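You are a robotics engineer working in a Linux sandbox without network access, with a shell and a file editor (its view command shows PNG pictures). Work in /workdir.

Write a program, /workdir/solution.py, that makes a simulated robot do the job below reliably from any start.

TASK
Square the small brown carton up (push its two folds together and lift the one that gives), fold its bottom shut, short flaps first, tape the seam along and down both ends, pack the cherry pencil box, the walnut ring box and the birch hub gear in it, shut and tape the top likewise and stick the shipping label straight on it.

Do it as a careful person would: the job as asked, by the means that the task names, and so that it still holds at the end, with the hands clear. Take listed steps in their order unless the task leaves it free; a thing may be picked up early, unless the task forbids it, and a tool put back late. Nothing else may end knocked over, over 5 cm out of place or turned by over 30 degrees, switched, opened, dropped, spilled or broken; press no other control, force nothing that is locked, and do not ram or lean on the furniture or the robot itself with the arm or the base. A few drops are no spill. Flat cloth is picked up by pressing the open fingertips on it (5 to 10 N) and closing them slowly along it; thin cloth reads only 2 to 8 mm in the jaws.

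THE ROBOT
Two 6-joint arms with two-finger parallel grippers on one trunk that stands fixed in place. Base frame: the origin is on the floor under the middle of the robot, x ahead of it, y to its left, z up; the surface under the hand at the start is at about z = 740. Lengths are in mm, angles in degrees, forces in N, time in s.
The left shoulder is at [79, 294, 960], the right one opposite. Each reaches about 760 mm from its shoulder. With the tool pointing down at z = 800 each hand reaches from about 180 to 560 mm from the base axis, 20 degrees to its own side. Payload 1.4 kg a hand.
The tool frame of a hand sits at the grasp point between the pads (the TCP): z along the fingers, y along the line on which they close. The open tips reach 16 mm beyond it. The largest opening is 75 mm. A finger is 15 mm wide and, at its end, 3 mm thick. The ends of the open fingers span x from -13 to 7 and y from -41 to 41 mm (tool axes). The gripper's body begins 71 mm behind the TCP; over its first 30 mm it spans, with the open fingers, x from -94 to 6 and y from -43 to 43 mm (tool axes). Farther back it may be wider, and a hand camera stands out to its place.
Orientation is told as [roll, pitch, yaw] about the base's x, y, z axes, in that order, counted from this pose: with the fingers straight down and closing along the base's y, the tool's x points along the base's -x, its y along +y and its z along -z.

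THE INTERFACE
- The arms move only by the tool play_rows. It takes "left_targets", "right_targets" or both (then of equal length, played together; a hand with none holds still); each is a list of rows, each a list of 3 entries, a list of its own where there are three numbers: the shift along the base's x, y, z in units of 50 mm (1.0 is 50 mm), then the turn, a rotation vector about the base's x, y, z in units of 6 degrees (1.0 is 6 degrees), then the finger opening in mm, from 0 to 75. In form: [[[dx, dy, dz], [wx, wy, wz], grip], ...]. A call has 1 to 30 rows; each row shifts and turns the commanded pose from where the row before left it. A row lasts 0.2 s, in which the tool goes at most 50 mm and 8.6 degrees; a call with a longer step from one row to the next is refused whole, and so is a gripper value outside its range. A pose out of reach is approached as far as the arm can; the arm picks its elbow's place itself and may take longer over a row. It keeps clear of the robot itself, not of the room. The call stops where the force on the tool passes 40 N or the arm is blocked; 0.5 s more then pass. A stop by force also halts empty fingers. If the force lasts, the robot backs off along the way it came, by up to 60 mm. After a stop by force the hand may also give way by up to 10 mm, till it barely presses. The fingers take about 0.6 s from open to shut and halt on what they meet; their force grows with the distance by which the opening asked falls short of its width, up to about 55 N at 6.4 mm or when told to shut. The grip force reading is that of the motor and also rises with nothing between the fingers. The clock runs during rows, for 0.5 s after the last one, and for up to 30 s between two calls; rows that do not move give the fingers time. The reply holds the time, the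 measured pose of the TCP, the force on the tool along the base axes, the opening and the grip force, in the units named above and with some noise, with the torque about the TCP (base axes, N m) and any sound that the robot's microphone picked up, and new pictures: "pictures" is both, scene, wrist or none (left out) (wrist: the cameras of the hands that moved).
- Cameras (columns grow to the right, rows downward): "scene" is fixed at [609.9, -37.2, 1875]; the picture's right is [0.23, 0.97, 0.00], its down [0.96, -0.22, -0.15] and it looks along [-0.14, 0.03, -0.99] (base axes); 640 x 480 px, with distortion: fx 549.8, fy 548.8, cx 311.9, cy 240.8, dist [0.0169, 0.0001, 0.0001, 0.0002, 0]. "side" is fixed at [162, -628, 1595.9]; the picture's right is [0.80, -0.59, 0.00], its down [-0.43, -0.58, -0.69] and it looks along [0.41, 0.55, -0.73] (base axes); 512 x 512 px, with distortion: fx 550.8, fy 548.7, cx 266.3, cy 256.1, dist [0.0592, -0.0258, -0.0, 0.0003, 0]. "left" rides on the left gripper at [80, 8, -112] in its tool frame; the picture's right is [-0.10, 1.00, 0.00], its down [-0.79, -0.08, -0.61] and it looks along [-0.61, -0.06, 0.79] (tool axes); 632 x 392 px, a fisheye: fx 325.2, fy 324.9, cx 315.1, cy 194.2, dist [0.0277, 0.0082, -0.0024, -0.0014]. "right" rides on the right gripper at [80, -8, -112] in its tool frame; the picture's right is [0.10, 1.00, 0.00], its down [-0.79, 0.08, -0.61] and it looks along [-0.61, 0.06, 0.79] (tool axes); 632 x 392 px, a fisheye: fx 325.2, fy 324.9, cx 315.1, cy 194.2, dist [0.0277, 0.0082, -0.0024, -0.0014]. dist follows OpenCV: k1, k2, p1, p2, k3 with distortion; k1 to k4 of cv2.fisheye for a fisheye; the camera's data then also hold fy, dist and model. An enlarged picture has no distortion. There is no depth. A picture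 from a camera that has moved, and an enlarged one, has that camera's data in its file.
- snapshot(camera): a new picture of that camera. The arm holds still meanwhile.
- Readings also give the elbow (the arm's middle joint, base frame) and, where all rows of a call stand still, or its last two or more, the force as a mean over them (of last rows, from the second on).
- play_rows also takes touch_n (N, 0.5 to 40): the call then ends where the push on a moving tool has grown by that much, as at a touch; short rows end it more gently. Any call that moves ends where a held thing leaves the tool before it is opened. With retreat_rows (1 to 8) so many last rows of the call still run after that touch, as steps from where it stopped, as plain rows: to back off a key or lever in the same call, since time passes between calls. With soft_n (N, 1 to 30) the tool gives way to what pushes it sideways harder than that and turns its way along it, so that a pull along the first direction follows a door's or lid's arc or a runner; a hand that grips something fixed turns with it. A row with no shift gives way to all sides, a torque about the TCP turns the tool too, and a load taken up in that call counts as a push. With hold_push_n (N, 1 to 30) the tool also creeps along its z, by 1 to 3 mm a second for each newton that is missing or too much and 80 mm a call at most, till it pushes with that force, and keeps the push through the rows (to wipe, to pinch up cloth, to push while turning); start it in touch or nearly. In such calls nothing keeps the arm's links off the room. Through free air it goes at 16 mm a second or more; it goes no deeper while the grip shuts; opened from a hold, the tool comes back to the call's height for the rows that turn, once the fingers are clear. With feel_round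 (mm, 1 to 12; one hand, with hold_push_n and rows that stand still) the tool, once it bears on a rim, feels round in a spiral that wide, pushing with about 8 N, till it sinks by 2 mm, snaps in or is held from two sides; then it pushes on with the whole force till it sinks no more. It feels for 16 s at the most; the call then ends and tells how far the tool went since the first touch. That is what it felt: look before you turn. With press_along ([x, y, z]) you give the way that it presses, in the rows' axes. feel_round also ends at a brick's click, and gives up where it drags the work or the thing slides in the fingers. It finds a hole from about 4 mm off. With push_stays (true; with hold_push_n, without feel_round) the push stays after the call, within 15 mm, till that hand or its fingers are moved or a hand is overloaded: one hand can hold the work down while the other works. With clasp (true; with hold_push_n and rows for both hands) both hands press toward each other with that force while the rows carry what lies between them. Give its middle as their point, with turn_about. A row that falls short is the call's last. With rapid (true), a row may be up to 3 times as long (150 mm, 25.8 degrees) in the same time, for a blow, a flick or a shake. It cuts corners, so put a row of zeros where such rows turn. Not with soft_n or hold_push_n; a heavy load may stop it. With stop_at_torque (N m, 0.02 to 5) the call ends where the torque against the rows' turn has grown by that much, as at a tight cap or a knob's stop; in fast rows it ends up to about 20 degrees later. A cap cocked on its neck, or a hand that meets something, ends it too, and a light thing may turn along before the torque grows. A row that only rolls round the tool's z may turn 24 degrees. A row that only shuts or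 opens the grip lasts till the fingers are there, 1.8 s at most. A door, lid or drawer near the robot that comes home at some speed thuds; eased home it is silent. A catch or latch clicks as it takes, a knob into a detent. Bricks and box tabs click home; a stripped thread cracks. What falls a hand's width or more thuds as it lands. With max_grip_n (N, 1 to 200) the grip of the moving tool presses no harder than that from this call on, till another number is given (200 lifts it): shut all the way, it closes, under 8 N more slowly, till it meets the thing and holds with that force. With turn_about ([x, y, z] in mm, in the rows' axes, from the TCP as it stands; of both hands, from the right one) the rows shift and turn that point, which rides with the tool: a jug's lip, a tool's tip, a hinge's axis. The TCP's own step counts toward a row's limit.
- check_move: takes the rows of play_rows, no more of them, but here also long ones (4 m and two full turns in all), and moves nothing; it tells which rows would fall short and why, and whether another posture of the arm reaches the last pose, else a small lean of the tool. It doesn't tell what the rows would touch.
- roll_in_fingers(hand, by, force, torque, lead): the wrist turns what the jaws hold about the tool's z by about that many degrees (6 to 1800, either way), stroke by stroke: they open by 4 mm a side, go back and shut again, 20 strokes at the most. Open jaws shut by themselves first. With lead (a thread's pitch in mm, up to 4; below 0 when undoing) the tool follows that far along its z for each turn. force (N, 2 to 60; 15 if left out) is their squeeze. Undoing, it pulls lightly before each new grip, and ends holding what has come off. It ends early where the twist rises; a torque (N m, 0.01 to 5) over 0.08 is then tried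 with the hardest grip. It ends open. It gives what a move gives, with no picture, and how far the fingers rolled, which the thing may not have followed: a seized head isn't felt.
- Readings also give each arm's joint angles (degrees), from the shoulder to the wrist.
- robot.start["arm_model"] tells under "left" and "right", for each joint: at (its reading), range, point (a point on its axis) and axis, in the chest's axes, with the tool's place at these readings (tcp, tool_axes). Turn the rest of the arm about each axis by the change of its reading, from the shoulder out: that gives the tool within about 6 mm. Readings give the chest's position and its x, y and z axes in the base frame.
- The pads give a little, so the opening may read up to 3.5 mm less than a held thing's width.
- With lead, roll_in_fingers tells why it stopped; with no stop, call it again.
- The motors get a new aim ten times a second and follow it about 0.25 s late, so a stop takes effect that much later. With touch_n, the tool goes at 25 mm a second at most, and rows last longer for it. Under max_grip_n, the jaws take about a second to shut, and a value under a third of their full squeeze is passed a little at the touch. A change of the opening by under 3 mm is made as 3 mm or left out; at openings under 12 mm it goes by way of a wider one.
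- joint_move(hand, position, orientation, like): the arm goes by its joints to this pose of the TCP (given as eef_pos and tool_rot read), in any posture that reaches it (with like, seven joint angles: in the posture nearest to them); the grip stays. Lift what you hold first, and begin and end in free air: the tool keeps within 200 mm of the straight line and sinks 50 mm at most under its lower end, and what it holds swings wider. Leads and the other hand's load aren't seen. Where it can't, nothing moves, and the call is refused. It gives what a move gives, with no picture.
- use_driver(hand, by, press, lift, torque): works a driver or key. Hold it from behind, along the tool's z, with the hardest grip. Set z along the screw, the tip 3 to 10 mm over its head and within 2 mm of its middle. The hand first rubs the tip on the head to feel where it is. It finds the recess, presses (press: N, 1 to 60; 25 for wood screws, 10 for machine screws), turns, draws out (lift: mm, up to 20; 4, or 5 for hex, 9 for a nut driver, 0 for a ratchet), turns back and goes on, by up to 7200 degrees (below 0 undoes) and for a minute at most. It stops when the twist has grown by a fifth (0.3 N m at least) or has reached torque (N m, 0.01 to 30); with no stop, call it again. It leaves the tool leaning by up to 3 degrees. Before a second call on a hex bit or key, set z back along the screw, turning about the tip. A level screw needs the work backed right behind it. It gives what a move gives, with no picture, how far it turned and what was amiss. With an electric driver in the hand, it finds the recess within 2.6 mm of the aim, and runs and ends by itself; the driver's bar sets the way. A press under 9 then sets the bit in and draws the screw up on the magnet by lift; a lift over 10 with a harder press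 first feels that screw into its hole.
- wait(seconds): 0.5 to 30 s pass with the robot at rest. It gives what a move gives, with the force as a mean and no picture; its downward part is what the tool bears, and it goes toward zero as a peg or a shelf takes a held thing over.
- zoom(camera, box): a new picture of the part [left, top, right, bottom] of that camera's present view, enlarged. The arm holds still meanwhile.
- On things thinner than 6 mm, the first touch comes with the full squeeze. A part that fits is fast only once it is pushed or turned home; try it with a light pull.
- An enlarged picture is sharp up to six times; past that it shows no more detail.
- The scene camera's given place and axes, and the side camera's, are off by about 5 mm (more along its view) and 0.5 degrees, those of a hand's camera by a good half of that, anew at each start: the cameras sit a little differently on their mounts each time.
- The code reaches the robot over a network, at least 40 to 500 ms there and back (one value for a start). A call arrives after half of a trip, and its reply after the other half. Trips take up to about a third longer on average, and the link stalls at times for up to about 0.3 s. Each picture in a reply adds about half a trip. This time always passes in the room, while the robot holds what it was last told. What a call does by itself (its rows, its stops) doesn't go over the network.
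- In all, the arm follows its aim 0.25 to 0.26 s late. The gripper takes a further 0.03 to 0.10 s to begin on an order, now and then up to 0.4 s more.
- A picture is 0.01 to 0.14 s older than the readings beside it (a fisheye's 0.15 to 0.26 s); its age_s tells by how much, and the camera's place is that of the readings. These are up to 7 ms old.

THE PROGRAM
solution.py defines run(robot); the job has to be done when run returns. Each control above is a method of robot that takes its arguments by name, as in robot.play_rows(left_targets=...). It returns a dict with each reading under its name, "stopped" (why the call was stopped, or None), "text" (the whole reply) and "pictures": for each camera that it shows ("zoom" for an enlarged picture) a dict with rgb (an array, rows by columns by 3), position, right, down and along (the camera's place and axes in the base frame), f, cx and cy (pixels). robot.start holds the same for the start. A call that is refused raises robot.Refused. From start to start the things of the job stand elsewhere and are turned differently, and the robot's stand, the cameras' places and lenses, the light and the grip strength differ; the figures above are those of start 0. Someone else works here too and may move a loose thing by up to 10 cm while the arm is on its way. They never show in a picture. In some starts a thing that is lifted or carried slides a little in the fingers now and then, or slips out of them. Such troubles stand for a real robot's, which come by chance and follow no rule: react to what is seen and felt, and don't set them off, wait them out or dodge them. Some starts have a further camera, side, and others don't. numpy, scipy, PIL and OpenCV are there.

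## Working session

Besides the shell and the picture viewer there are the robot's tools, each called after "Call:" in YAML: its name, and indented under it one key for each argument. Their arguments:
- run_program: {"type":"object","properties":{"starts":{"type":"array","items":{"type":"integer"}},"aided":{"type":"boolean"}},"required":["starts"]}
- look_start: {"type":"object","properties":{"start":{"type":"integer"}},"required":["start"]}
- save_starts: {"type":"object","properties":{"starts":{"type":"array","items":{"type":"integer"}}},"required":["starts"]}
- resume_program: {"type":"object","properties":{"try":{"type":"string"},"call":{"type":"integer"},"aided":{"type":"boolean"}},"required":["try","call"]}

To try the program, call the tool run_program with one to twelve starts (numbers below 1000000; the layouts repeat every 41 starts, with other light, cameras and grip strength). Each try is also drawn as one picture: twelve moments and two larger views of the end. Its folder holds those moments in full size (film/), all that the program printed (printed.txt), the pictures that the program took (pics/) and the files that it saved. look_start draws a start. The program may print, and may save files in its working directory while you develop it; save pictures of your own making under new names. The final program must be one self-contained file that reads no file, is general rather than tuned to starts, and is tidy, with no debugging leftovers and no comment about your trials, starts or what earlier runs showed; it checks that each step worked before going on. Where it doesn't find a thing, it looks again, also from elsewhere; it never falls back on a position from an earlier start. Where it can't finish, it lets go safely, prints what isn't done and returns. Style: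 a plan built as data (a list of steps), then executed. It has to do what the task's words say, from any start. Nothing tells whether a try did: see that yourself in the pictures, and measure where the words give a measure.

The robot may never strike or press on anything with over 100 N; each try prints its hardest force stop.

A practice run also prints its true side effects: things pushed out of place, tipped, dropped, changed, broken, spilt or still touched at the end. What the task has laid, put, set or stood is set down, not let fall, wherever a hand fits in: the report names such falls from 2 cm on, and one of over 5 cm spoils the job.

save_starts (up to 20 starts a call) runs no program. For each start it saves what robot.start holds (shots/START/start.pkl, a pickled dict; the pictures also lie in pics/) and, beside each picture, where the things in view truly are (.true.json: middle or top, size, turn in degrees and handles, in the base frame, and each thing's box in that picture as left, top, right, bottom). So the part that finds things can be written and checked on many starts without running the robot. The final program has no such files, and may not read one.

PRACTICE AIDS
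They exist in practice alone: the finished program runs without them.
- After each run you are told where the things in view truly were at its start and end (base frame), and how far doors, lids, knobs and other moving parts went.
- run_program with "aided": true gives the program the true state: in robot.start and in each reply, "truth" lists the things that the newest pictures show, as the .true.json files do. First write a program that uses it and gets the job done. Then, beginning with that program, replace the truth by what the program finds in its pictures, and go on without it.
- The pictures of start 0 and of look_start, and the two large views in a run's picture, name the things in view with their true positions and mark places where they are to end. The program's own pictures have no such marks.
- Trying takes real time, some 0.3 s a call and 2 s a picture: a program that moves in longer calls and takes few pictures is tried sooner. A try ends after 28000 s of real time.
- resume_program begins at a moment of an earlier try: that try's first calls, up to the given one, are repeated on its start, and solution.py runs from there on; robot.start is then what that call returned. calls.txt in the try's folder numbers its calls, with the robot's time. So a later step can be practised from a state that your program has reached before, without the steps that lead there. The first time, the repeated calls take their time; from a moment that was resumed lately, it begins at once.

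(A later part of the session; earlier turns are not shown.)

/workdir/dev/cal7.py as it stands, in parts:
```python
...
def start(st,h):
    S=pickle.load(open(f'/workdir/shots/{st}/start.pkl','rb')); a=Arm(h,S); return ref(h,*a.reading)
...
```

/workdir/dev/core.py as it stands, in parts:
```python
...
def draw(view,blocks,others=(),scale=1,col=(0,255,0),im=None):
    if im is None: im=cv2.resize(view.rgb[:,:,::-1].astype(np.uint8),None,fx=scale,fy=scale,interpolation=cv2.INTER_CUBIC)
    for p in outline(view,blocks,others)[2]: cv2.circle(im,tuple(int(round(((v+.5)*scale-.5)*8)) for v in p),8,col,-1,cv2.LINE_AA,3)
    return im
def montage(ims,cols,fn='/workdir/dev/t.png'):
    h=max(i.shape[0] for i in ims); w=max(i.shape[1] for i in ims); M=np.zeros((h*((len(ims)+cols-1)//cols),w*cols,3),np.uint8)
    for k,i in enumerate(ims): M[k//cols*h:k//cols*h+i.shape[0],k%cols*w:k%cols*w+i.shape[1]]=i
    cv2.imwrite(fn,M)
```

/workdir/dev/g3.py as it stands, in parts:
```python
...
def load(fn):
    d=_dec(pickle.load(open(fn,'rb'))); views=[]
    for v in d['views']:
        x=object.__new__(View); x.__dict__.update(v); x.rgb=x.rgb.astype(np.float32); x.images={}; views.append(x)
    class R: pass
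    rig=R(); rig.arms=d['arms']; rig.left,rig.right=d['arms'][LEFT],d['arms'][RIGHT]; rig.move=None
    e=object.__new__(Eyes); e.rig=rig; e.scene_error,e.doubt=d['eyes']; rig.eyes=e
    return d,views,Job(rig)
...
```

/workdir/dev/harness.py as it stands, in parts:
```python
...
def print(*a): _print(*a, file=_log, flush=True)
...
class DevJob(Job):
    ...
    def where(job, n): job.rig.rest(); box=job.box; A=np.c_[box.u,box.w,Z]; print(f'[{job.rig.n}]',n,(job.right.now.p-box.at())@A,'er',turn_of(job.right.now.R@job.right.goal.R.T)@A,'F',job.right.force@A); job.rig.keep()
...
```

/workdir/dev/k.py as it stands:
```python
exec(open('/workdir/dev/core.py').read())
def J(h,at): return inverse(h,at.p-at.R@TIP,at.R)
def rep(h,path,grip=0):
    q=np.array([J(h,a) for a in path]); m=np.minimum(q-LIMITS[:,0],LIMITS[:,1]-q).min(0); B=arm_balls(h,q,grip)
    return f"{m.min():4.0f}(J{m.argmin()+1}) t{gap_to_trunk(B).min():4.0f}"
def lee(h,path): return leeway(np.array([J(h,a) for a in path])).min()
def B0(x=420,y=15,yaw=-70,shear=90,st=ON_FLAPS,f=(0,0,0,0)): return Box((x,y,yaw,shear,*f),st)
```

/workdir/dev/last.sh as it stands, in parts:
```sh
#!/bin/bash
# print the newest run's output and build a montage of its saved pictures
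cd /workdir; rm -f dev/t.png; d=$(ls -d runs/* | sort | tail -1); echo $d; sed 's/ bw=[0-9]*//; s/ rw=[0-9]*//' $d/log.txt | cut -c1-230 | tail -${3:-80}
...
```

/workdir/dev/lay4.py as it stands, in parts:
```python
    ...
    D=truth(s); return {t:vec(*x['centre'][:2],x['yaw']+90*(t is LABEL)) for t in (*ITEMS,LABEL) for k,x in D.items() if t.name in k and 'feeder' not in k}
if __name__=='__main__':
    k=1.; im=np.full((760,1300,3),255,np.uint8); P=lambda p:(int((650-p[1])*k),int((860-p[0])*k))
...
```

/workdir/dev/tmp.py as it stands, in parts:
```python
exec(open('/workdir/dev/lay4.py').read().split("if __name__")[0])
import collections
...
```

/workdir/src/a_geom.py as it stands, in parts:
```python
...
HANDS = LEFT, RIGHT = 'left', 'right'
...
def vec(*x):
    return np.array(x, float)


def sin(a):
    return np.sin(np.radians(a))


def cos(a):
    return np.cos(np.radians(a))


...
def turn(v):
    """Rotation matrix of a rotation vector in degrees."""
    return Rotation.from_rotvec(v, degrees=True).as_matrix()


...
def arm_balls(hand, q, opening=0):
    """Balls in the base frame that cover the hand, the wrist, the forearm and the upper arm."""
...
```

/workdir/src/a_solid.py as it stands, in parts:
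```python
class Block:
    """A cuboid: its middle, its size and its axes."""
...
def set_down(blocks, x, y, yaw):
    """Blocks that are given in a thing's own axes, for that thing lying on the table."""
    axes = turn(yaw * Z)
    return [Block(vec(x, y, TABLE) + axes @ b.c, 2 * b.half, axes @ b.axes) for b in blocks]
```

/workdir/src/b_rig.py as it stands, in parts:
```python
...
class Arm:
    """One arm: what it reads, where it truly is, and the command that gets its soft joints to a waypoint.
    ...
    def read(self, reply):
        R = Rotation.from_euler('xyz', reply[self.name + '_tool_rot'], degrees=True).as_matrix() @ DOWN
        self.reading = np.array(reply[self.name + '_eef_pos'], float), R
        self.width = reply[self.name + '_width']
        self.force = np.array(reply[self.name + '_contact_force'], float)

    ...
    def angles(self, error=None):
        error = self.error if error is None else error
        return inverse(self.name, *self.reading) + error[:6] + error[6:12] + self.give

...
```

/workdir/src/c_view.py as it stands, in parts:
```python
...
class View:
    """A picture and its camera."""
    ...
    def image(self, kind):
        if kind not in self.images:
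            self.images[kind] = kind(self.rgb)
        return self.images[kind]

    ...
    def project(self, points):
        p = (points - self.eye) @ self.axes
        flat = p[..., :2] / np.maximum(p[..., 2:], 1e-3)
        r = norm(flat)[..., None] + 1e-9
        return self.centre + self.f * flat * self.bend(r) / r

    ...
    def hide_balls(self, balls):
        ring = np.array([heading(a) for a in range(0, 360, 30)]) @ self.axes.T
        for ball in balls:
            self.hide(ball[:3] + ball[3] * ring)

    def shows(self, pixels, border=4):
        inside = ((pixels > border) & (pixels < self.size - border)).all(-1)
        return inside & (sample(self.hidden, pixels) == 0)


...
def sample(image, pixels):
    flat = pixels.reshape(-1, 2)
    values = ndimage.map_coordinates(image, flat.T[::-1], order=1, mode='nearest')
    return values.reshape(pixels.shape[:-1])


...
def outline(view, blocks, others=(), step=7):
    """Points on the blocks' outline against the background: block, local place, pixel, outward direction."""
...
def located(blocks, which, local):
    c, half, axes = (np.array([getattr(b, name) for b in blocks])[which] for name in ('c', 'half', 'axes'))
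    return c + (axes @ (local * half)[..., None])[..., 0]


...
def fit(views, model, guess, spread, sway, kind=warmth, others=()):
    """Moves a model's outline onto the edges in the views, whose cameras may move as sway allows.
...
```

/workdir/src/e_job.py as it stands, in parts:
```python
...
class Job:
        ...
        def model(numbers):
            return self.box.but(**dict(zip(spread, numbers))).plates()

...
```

View /workdir/dev/m0.png

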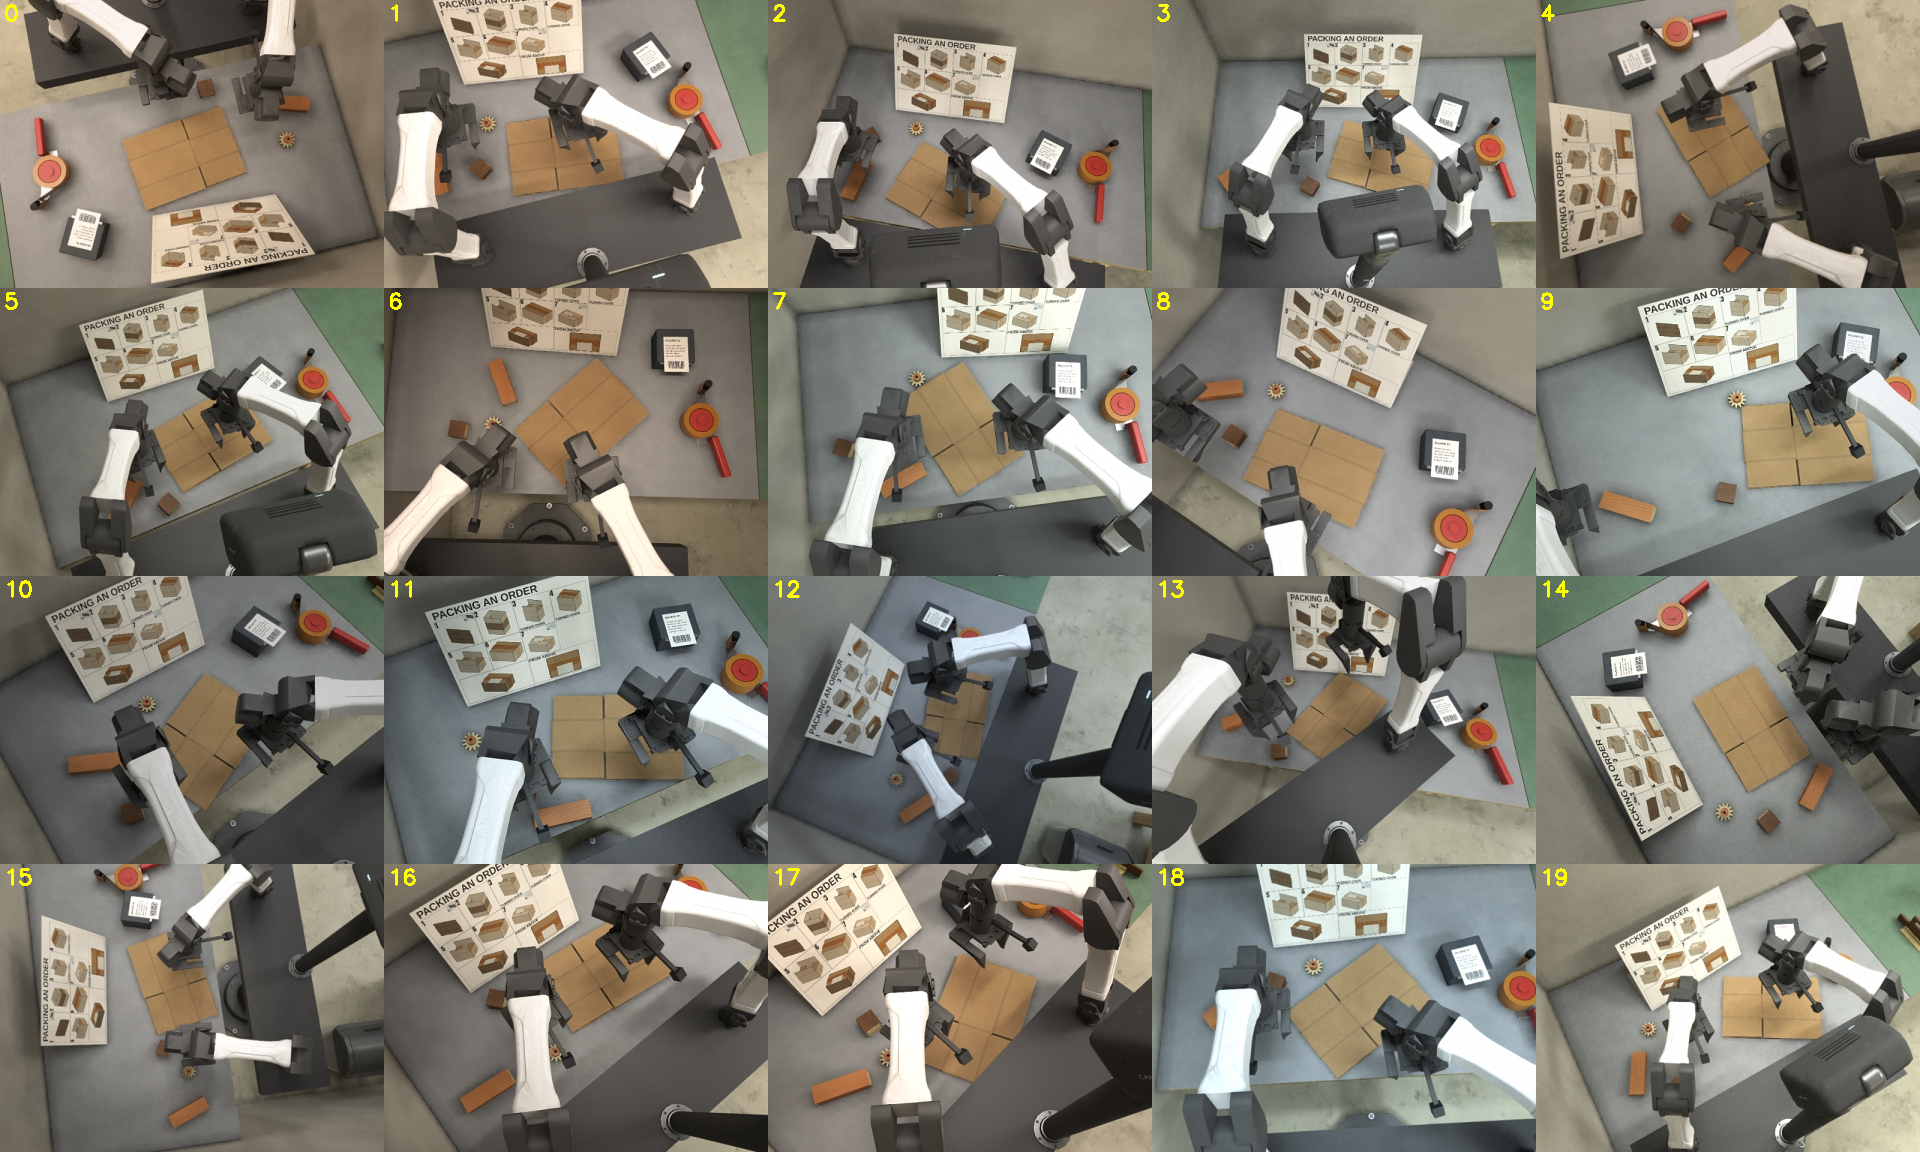

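View /workdir/dev/m1.png

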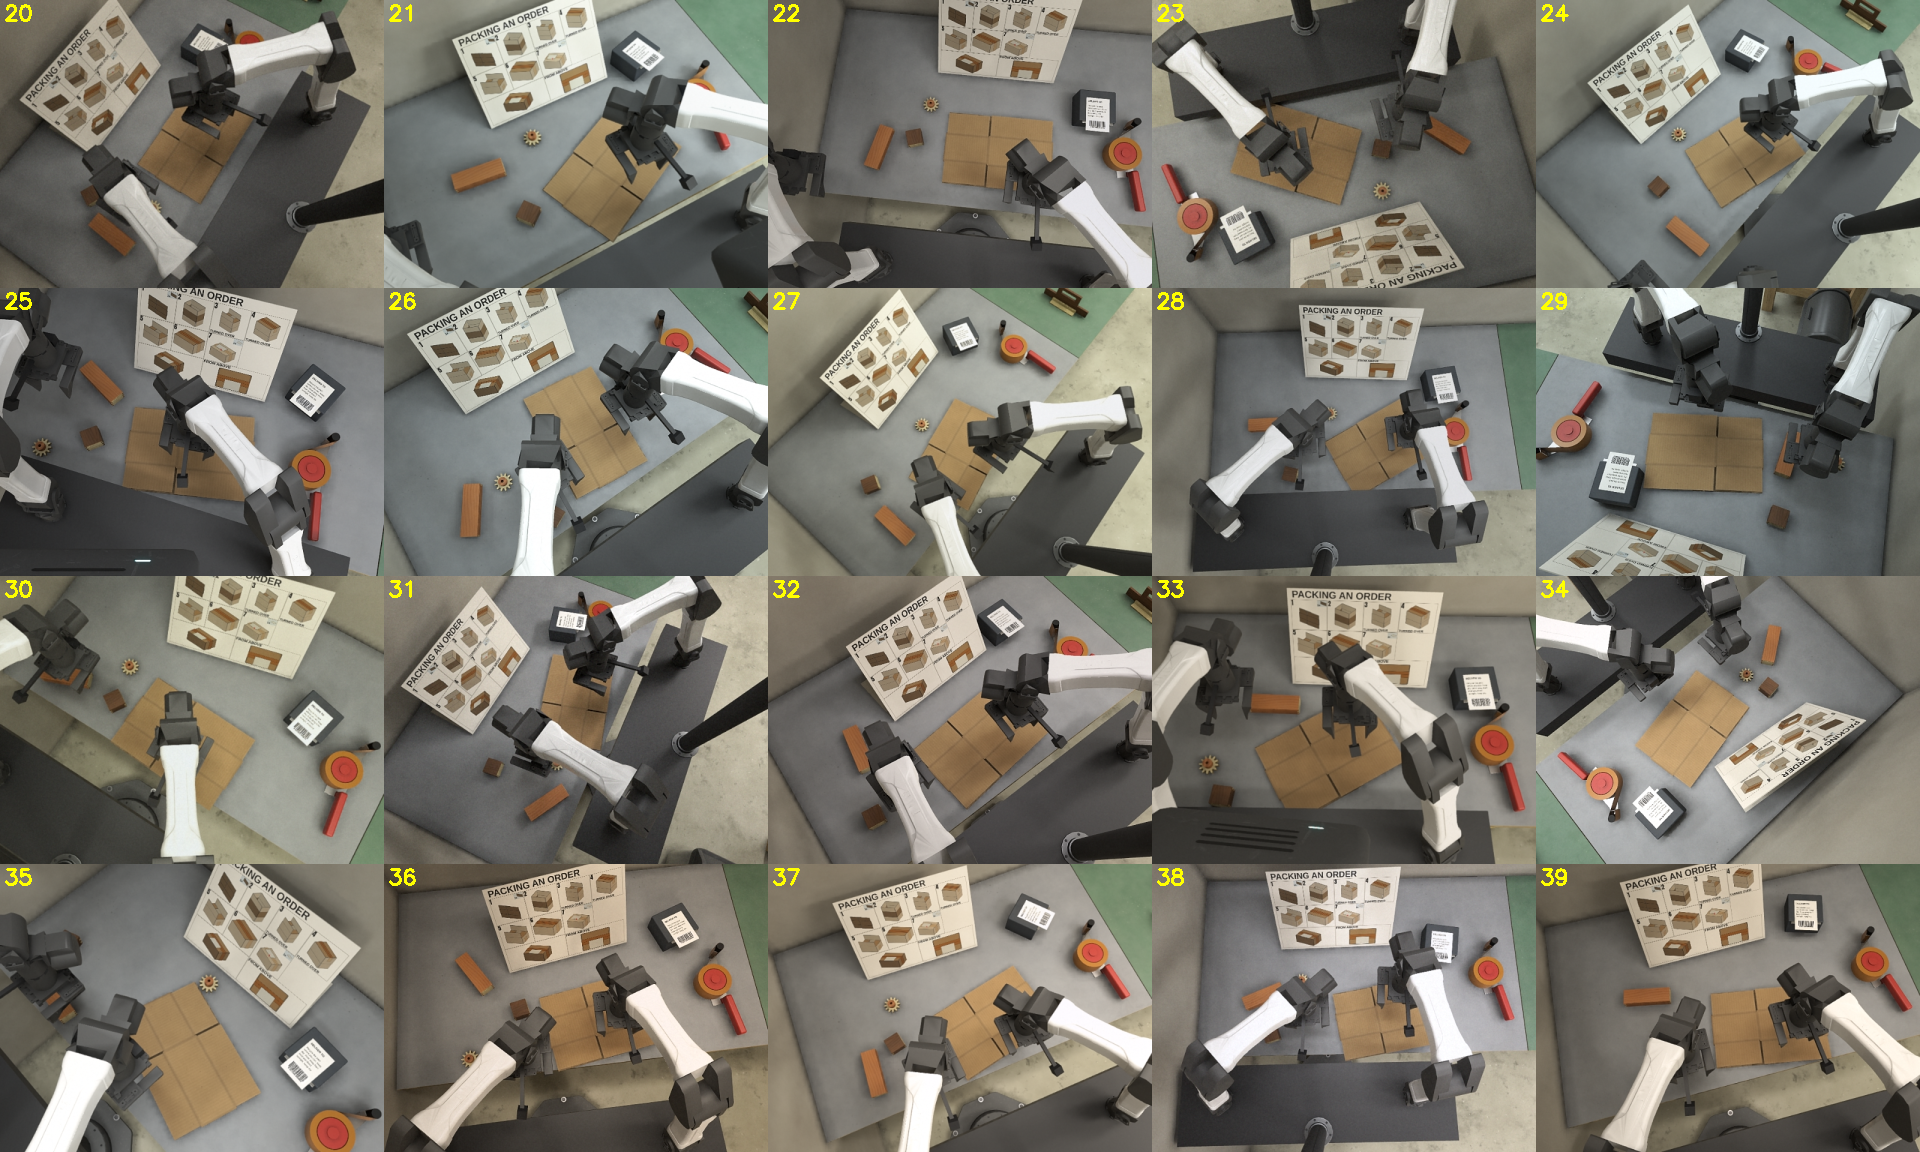

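```bash
cd /workdir && cat > dev/v1.py <<'E'
exec(open('/workdir/dev/lay4.py').read().split("if __name__")[0])
import time
def lightness(rgb):
    light = cv2.morphologyEx(cv2.GaussianBlur(rgb.mean(-1), (0, 0), 0.7), cv2.MORPH_CLOSE, np.ones((5, 5)))
    return np.log(light + 5) / 0.3
def start_view(s,cam='scene'):
    S=pickle.load(open(f'/workdir/shots/{s}/start.pkl','rb')); v=View(S['pictures'][cam])
    for h in HANDS:
        a=Arm(h,S); v.hide_balls(arm_balls(h,a.angles(),75)+(0,0,0,4))
    return v
def plac(p,lean=20,H=282,W=420): return set_down([Block(vec(-96+H/2*sin(lean),0,H/2*cos(lean)),(2,W,H),turn(lean*Y))],*p[:3])
def search2(view, model, guesses, reach, kind, step=8):
    line = np.arange(-(reach // step), reach // step + 1) * step
    shifts = np.array([(x, y, 0) for x in line for y in line], float)
    bare, best = copy.copy(view), (-1, guesses[0])
    bare.hidden = np.zeros_like(view.hidden); 
    for guess in guesses:
        blocks = model(guess)
        which, local, _, outward = outline(bare, blocks, (), step=12)
        points, across = located(blocks, which, local) + shifts[:, None], 0.8 * step * outward @ view.axes[:, :2].T
        inner, outer = view.project(points - across), view.project(points + across)
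        shown = view.shows(inner) & view.shows(outer)
        drop = np.clip(sample(view.image(kind), inner) - sample(view.image(kind), outer),-1,1)
        score = (np.where(shown, drop, 0.3).sum(1) / (len(which) + 5))
        if score.max() > best[0]:
            best = score.max(), np.r_[guess[:2] + shifts[score.argmax(), :2], guess[2:]]
    return best[::-1]
if __name__=='__main__':
    R={}; ims=[]
    for s in range(40):
        t=time.time(); v=start_view(s)
        g,sc=search2(v,plac,[vec(700,-100,a) for a in range(-50,31,5)],330,lightness,step=12)
        z,cov,cnt=fit([v],plac,g,vec(12,12,4),np.zeros((6,0)),kind=lightness); p=g+z*(12,12,4); R[s]=p
        print(s,p,round(sc,2),cnt[0],round(time.time()-t,1),end=' | ' if s%2==0 else '\n')
        A=turn(p[2]*Z); xs,ys=np.meshgrid(np.arange(200,-700,-5.),np.arange(800,-1000,-5.),indexing='ij')
        px=v.project(np.stack([xs,ys,0*xs],-1)@A.T+vec(p[0],p[1],740)).astype(np.float32); im=cv2.remap(draw(v,plac(p)),px[...,0],px[...,1],cv2.INTER_LINEAR)
        P=lambda q:(int((800-q[1])/5),int((200-q[0])/5))
        cv2.rectangle(im,P((100,640)),P((-574,-640)),(0,0,255),1); cv2.putText(im,str(s),(3,16),0,.55,(0,255,255),2); ims.append(im)
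    pickle.dump(R,open('/workdir/dev/plac.pkl','wb')); montage(ims,5)
E
python3 dev/v1.py
```

```text
0 [816.6  29.4  -3.3] 0.57 [102  46] 0.9 | 1 [690.5  56.7 -11.6] 0.76 [86 32] 0.6
2 [769.5 119.    2.2] 0.69 [90 51] 0.7 | 3 [767.  -38.3  -1.5] 0.63 [62 40] 0.7
4 [853.4 -83.1  -2.6] 0.65 [96 50] 0.9 | 5 [839.5 -64.8  -3.3] 0.6 [90 50] 0.8
6 [870.6 -30.5  -2.8] 0.6 [67 53] 0.9 | 7 [ 761.6 -144.9   -5.6] 0.68 [68 54] 0.8
8 [850.6 134.4   5. ] 0.58 [95 57] 1.0 | 9 [ 714.1 -105.1   -3.2] 0.55 [90 56] 0.9
10 [854.8  25.3  -4.7] 0.58 [93 56] 0.9 | 11 [772.   -6.8  -3.7] 0.54 [106  58] 1.0
12 [742.6 -20.4   6.1] 0.66 [80 44] 0.7 | 13 [499.8 142.7 -45.2] 0.38 [30 18] 0.6
14 [ 852.8 -183.9   -2.6] 0.6 [102  55] 1.0 | 15 [844.6 -47.2  -6.1] 0.67 [86 46] 0.8
16 [713.3  -2.4  -2.1] 0.55 [77 49] 0.7 | 17 [781.8 -31.    0.3] 0.52 [78 36] 0.9
18 [836.5 107.7   3.3] 0.65 [70 52] 1.1 | 19 [754.5 -11.5   6.1] 0.64 [78 49] 0.8
20 [771.5 -47.6   0. ] 0.62 [91 52] 0.9 | 21 [818.1 -42.9   0.2] 0.55 [90 44] 1.0
22 [815.5  -3.6  -0.3] 0.51 [93 52] 0.9 | 23 [667.1  39.7   3.5] 0.63 [97 38] 0.7
24 [801.8  17.5  -1.9] 0.57 [88 51] 0.8 | 25 [688.2  69.1   4.7] 0.51 [78 37] 0.9
26 [819.2 -21.4  -1.5] 0.53 [92 55] 1.0 | 27 [ 908.6 -124.4    6.2] 0.61 [80 44] 0.8
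28 [ 751.2 -149.5   -3.9] 0.65 [84 51] 0.8 | 29 [720.4 -45.6  -0.4] 0.5 [82 47] 1.0
30 [818.4 -18.9  14.2] 0.52 [91 58] 1.0 | 31 [807.1  26.5  -3.4] 0.61 [84 48] 0.8
32 [757.7 -36.5   5.4] 0.61 [94 50] 0.9 | 33 [ 703.6 -132.4   -1.5] 0.7 [85 53] 1.0
34 [748.3 125.2  -7.2] 0.49 [100  59] 0.9 | 35 [906.5 -87.5   1.9] 0.6 [96 51] 1.2
36 [824.9 -60.6   8.6] 0.6 [88 49] 1.0 | 37 [909.8  32.7  -4.1] 0.55 [92 51] 0.9
38 [762.1 -62.5   1.2] 0.53 [89 43] 0.8 | 39 [879.8 -38.2  -6.8] 0.57 [94 31] 0.9
```

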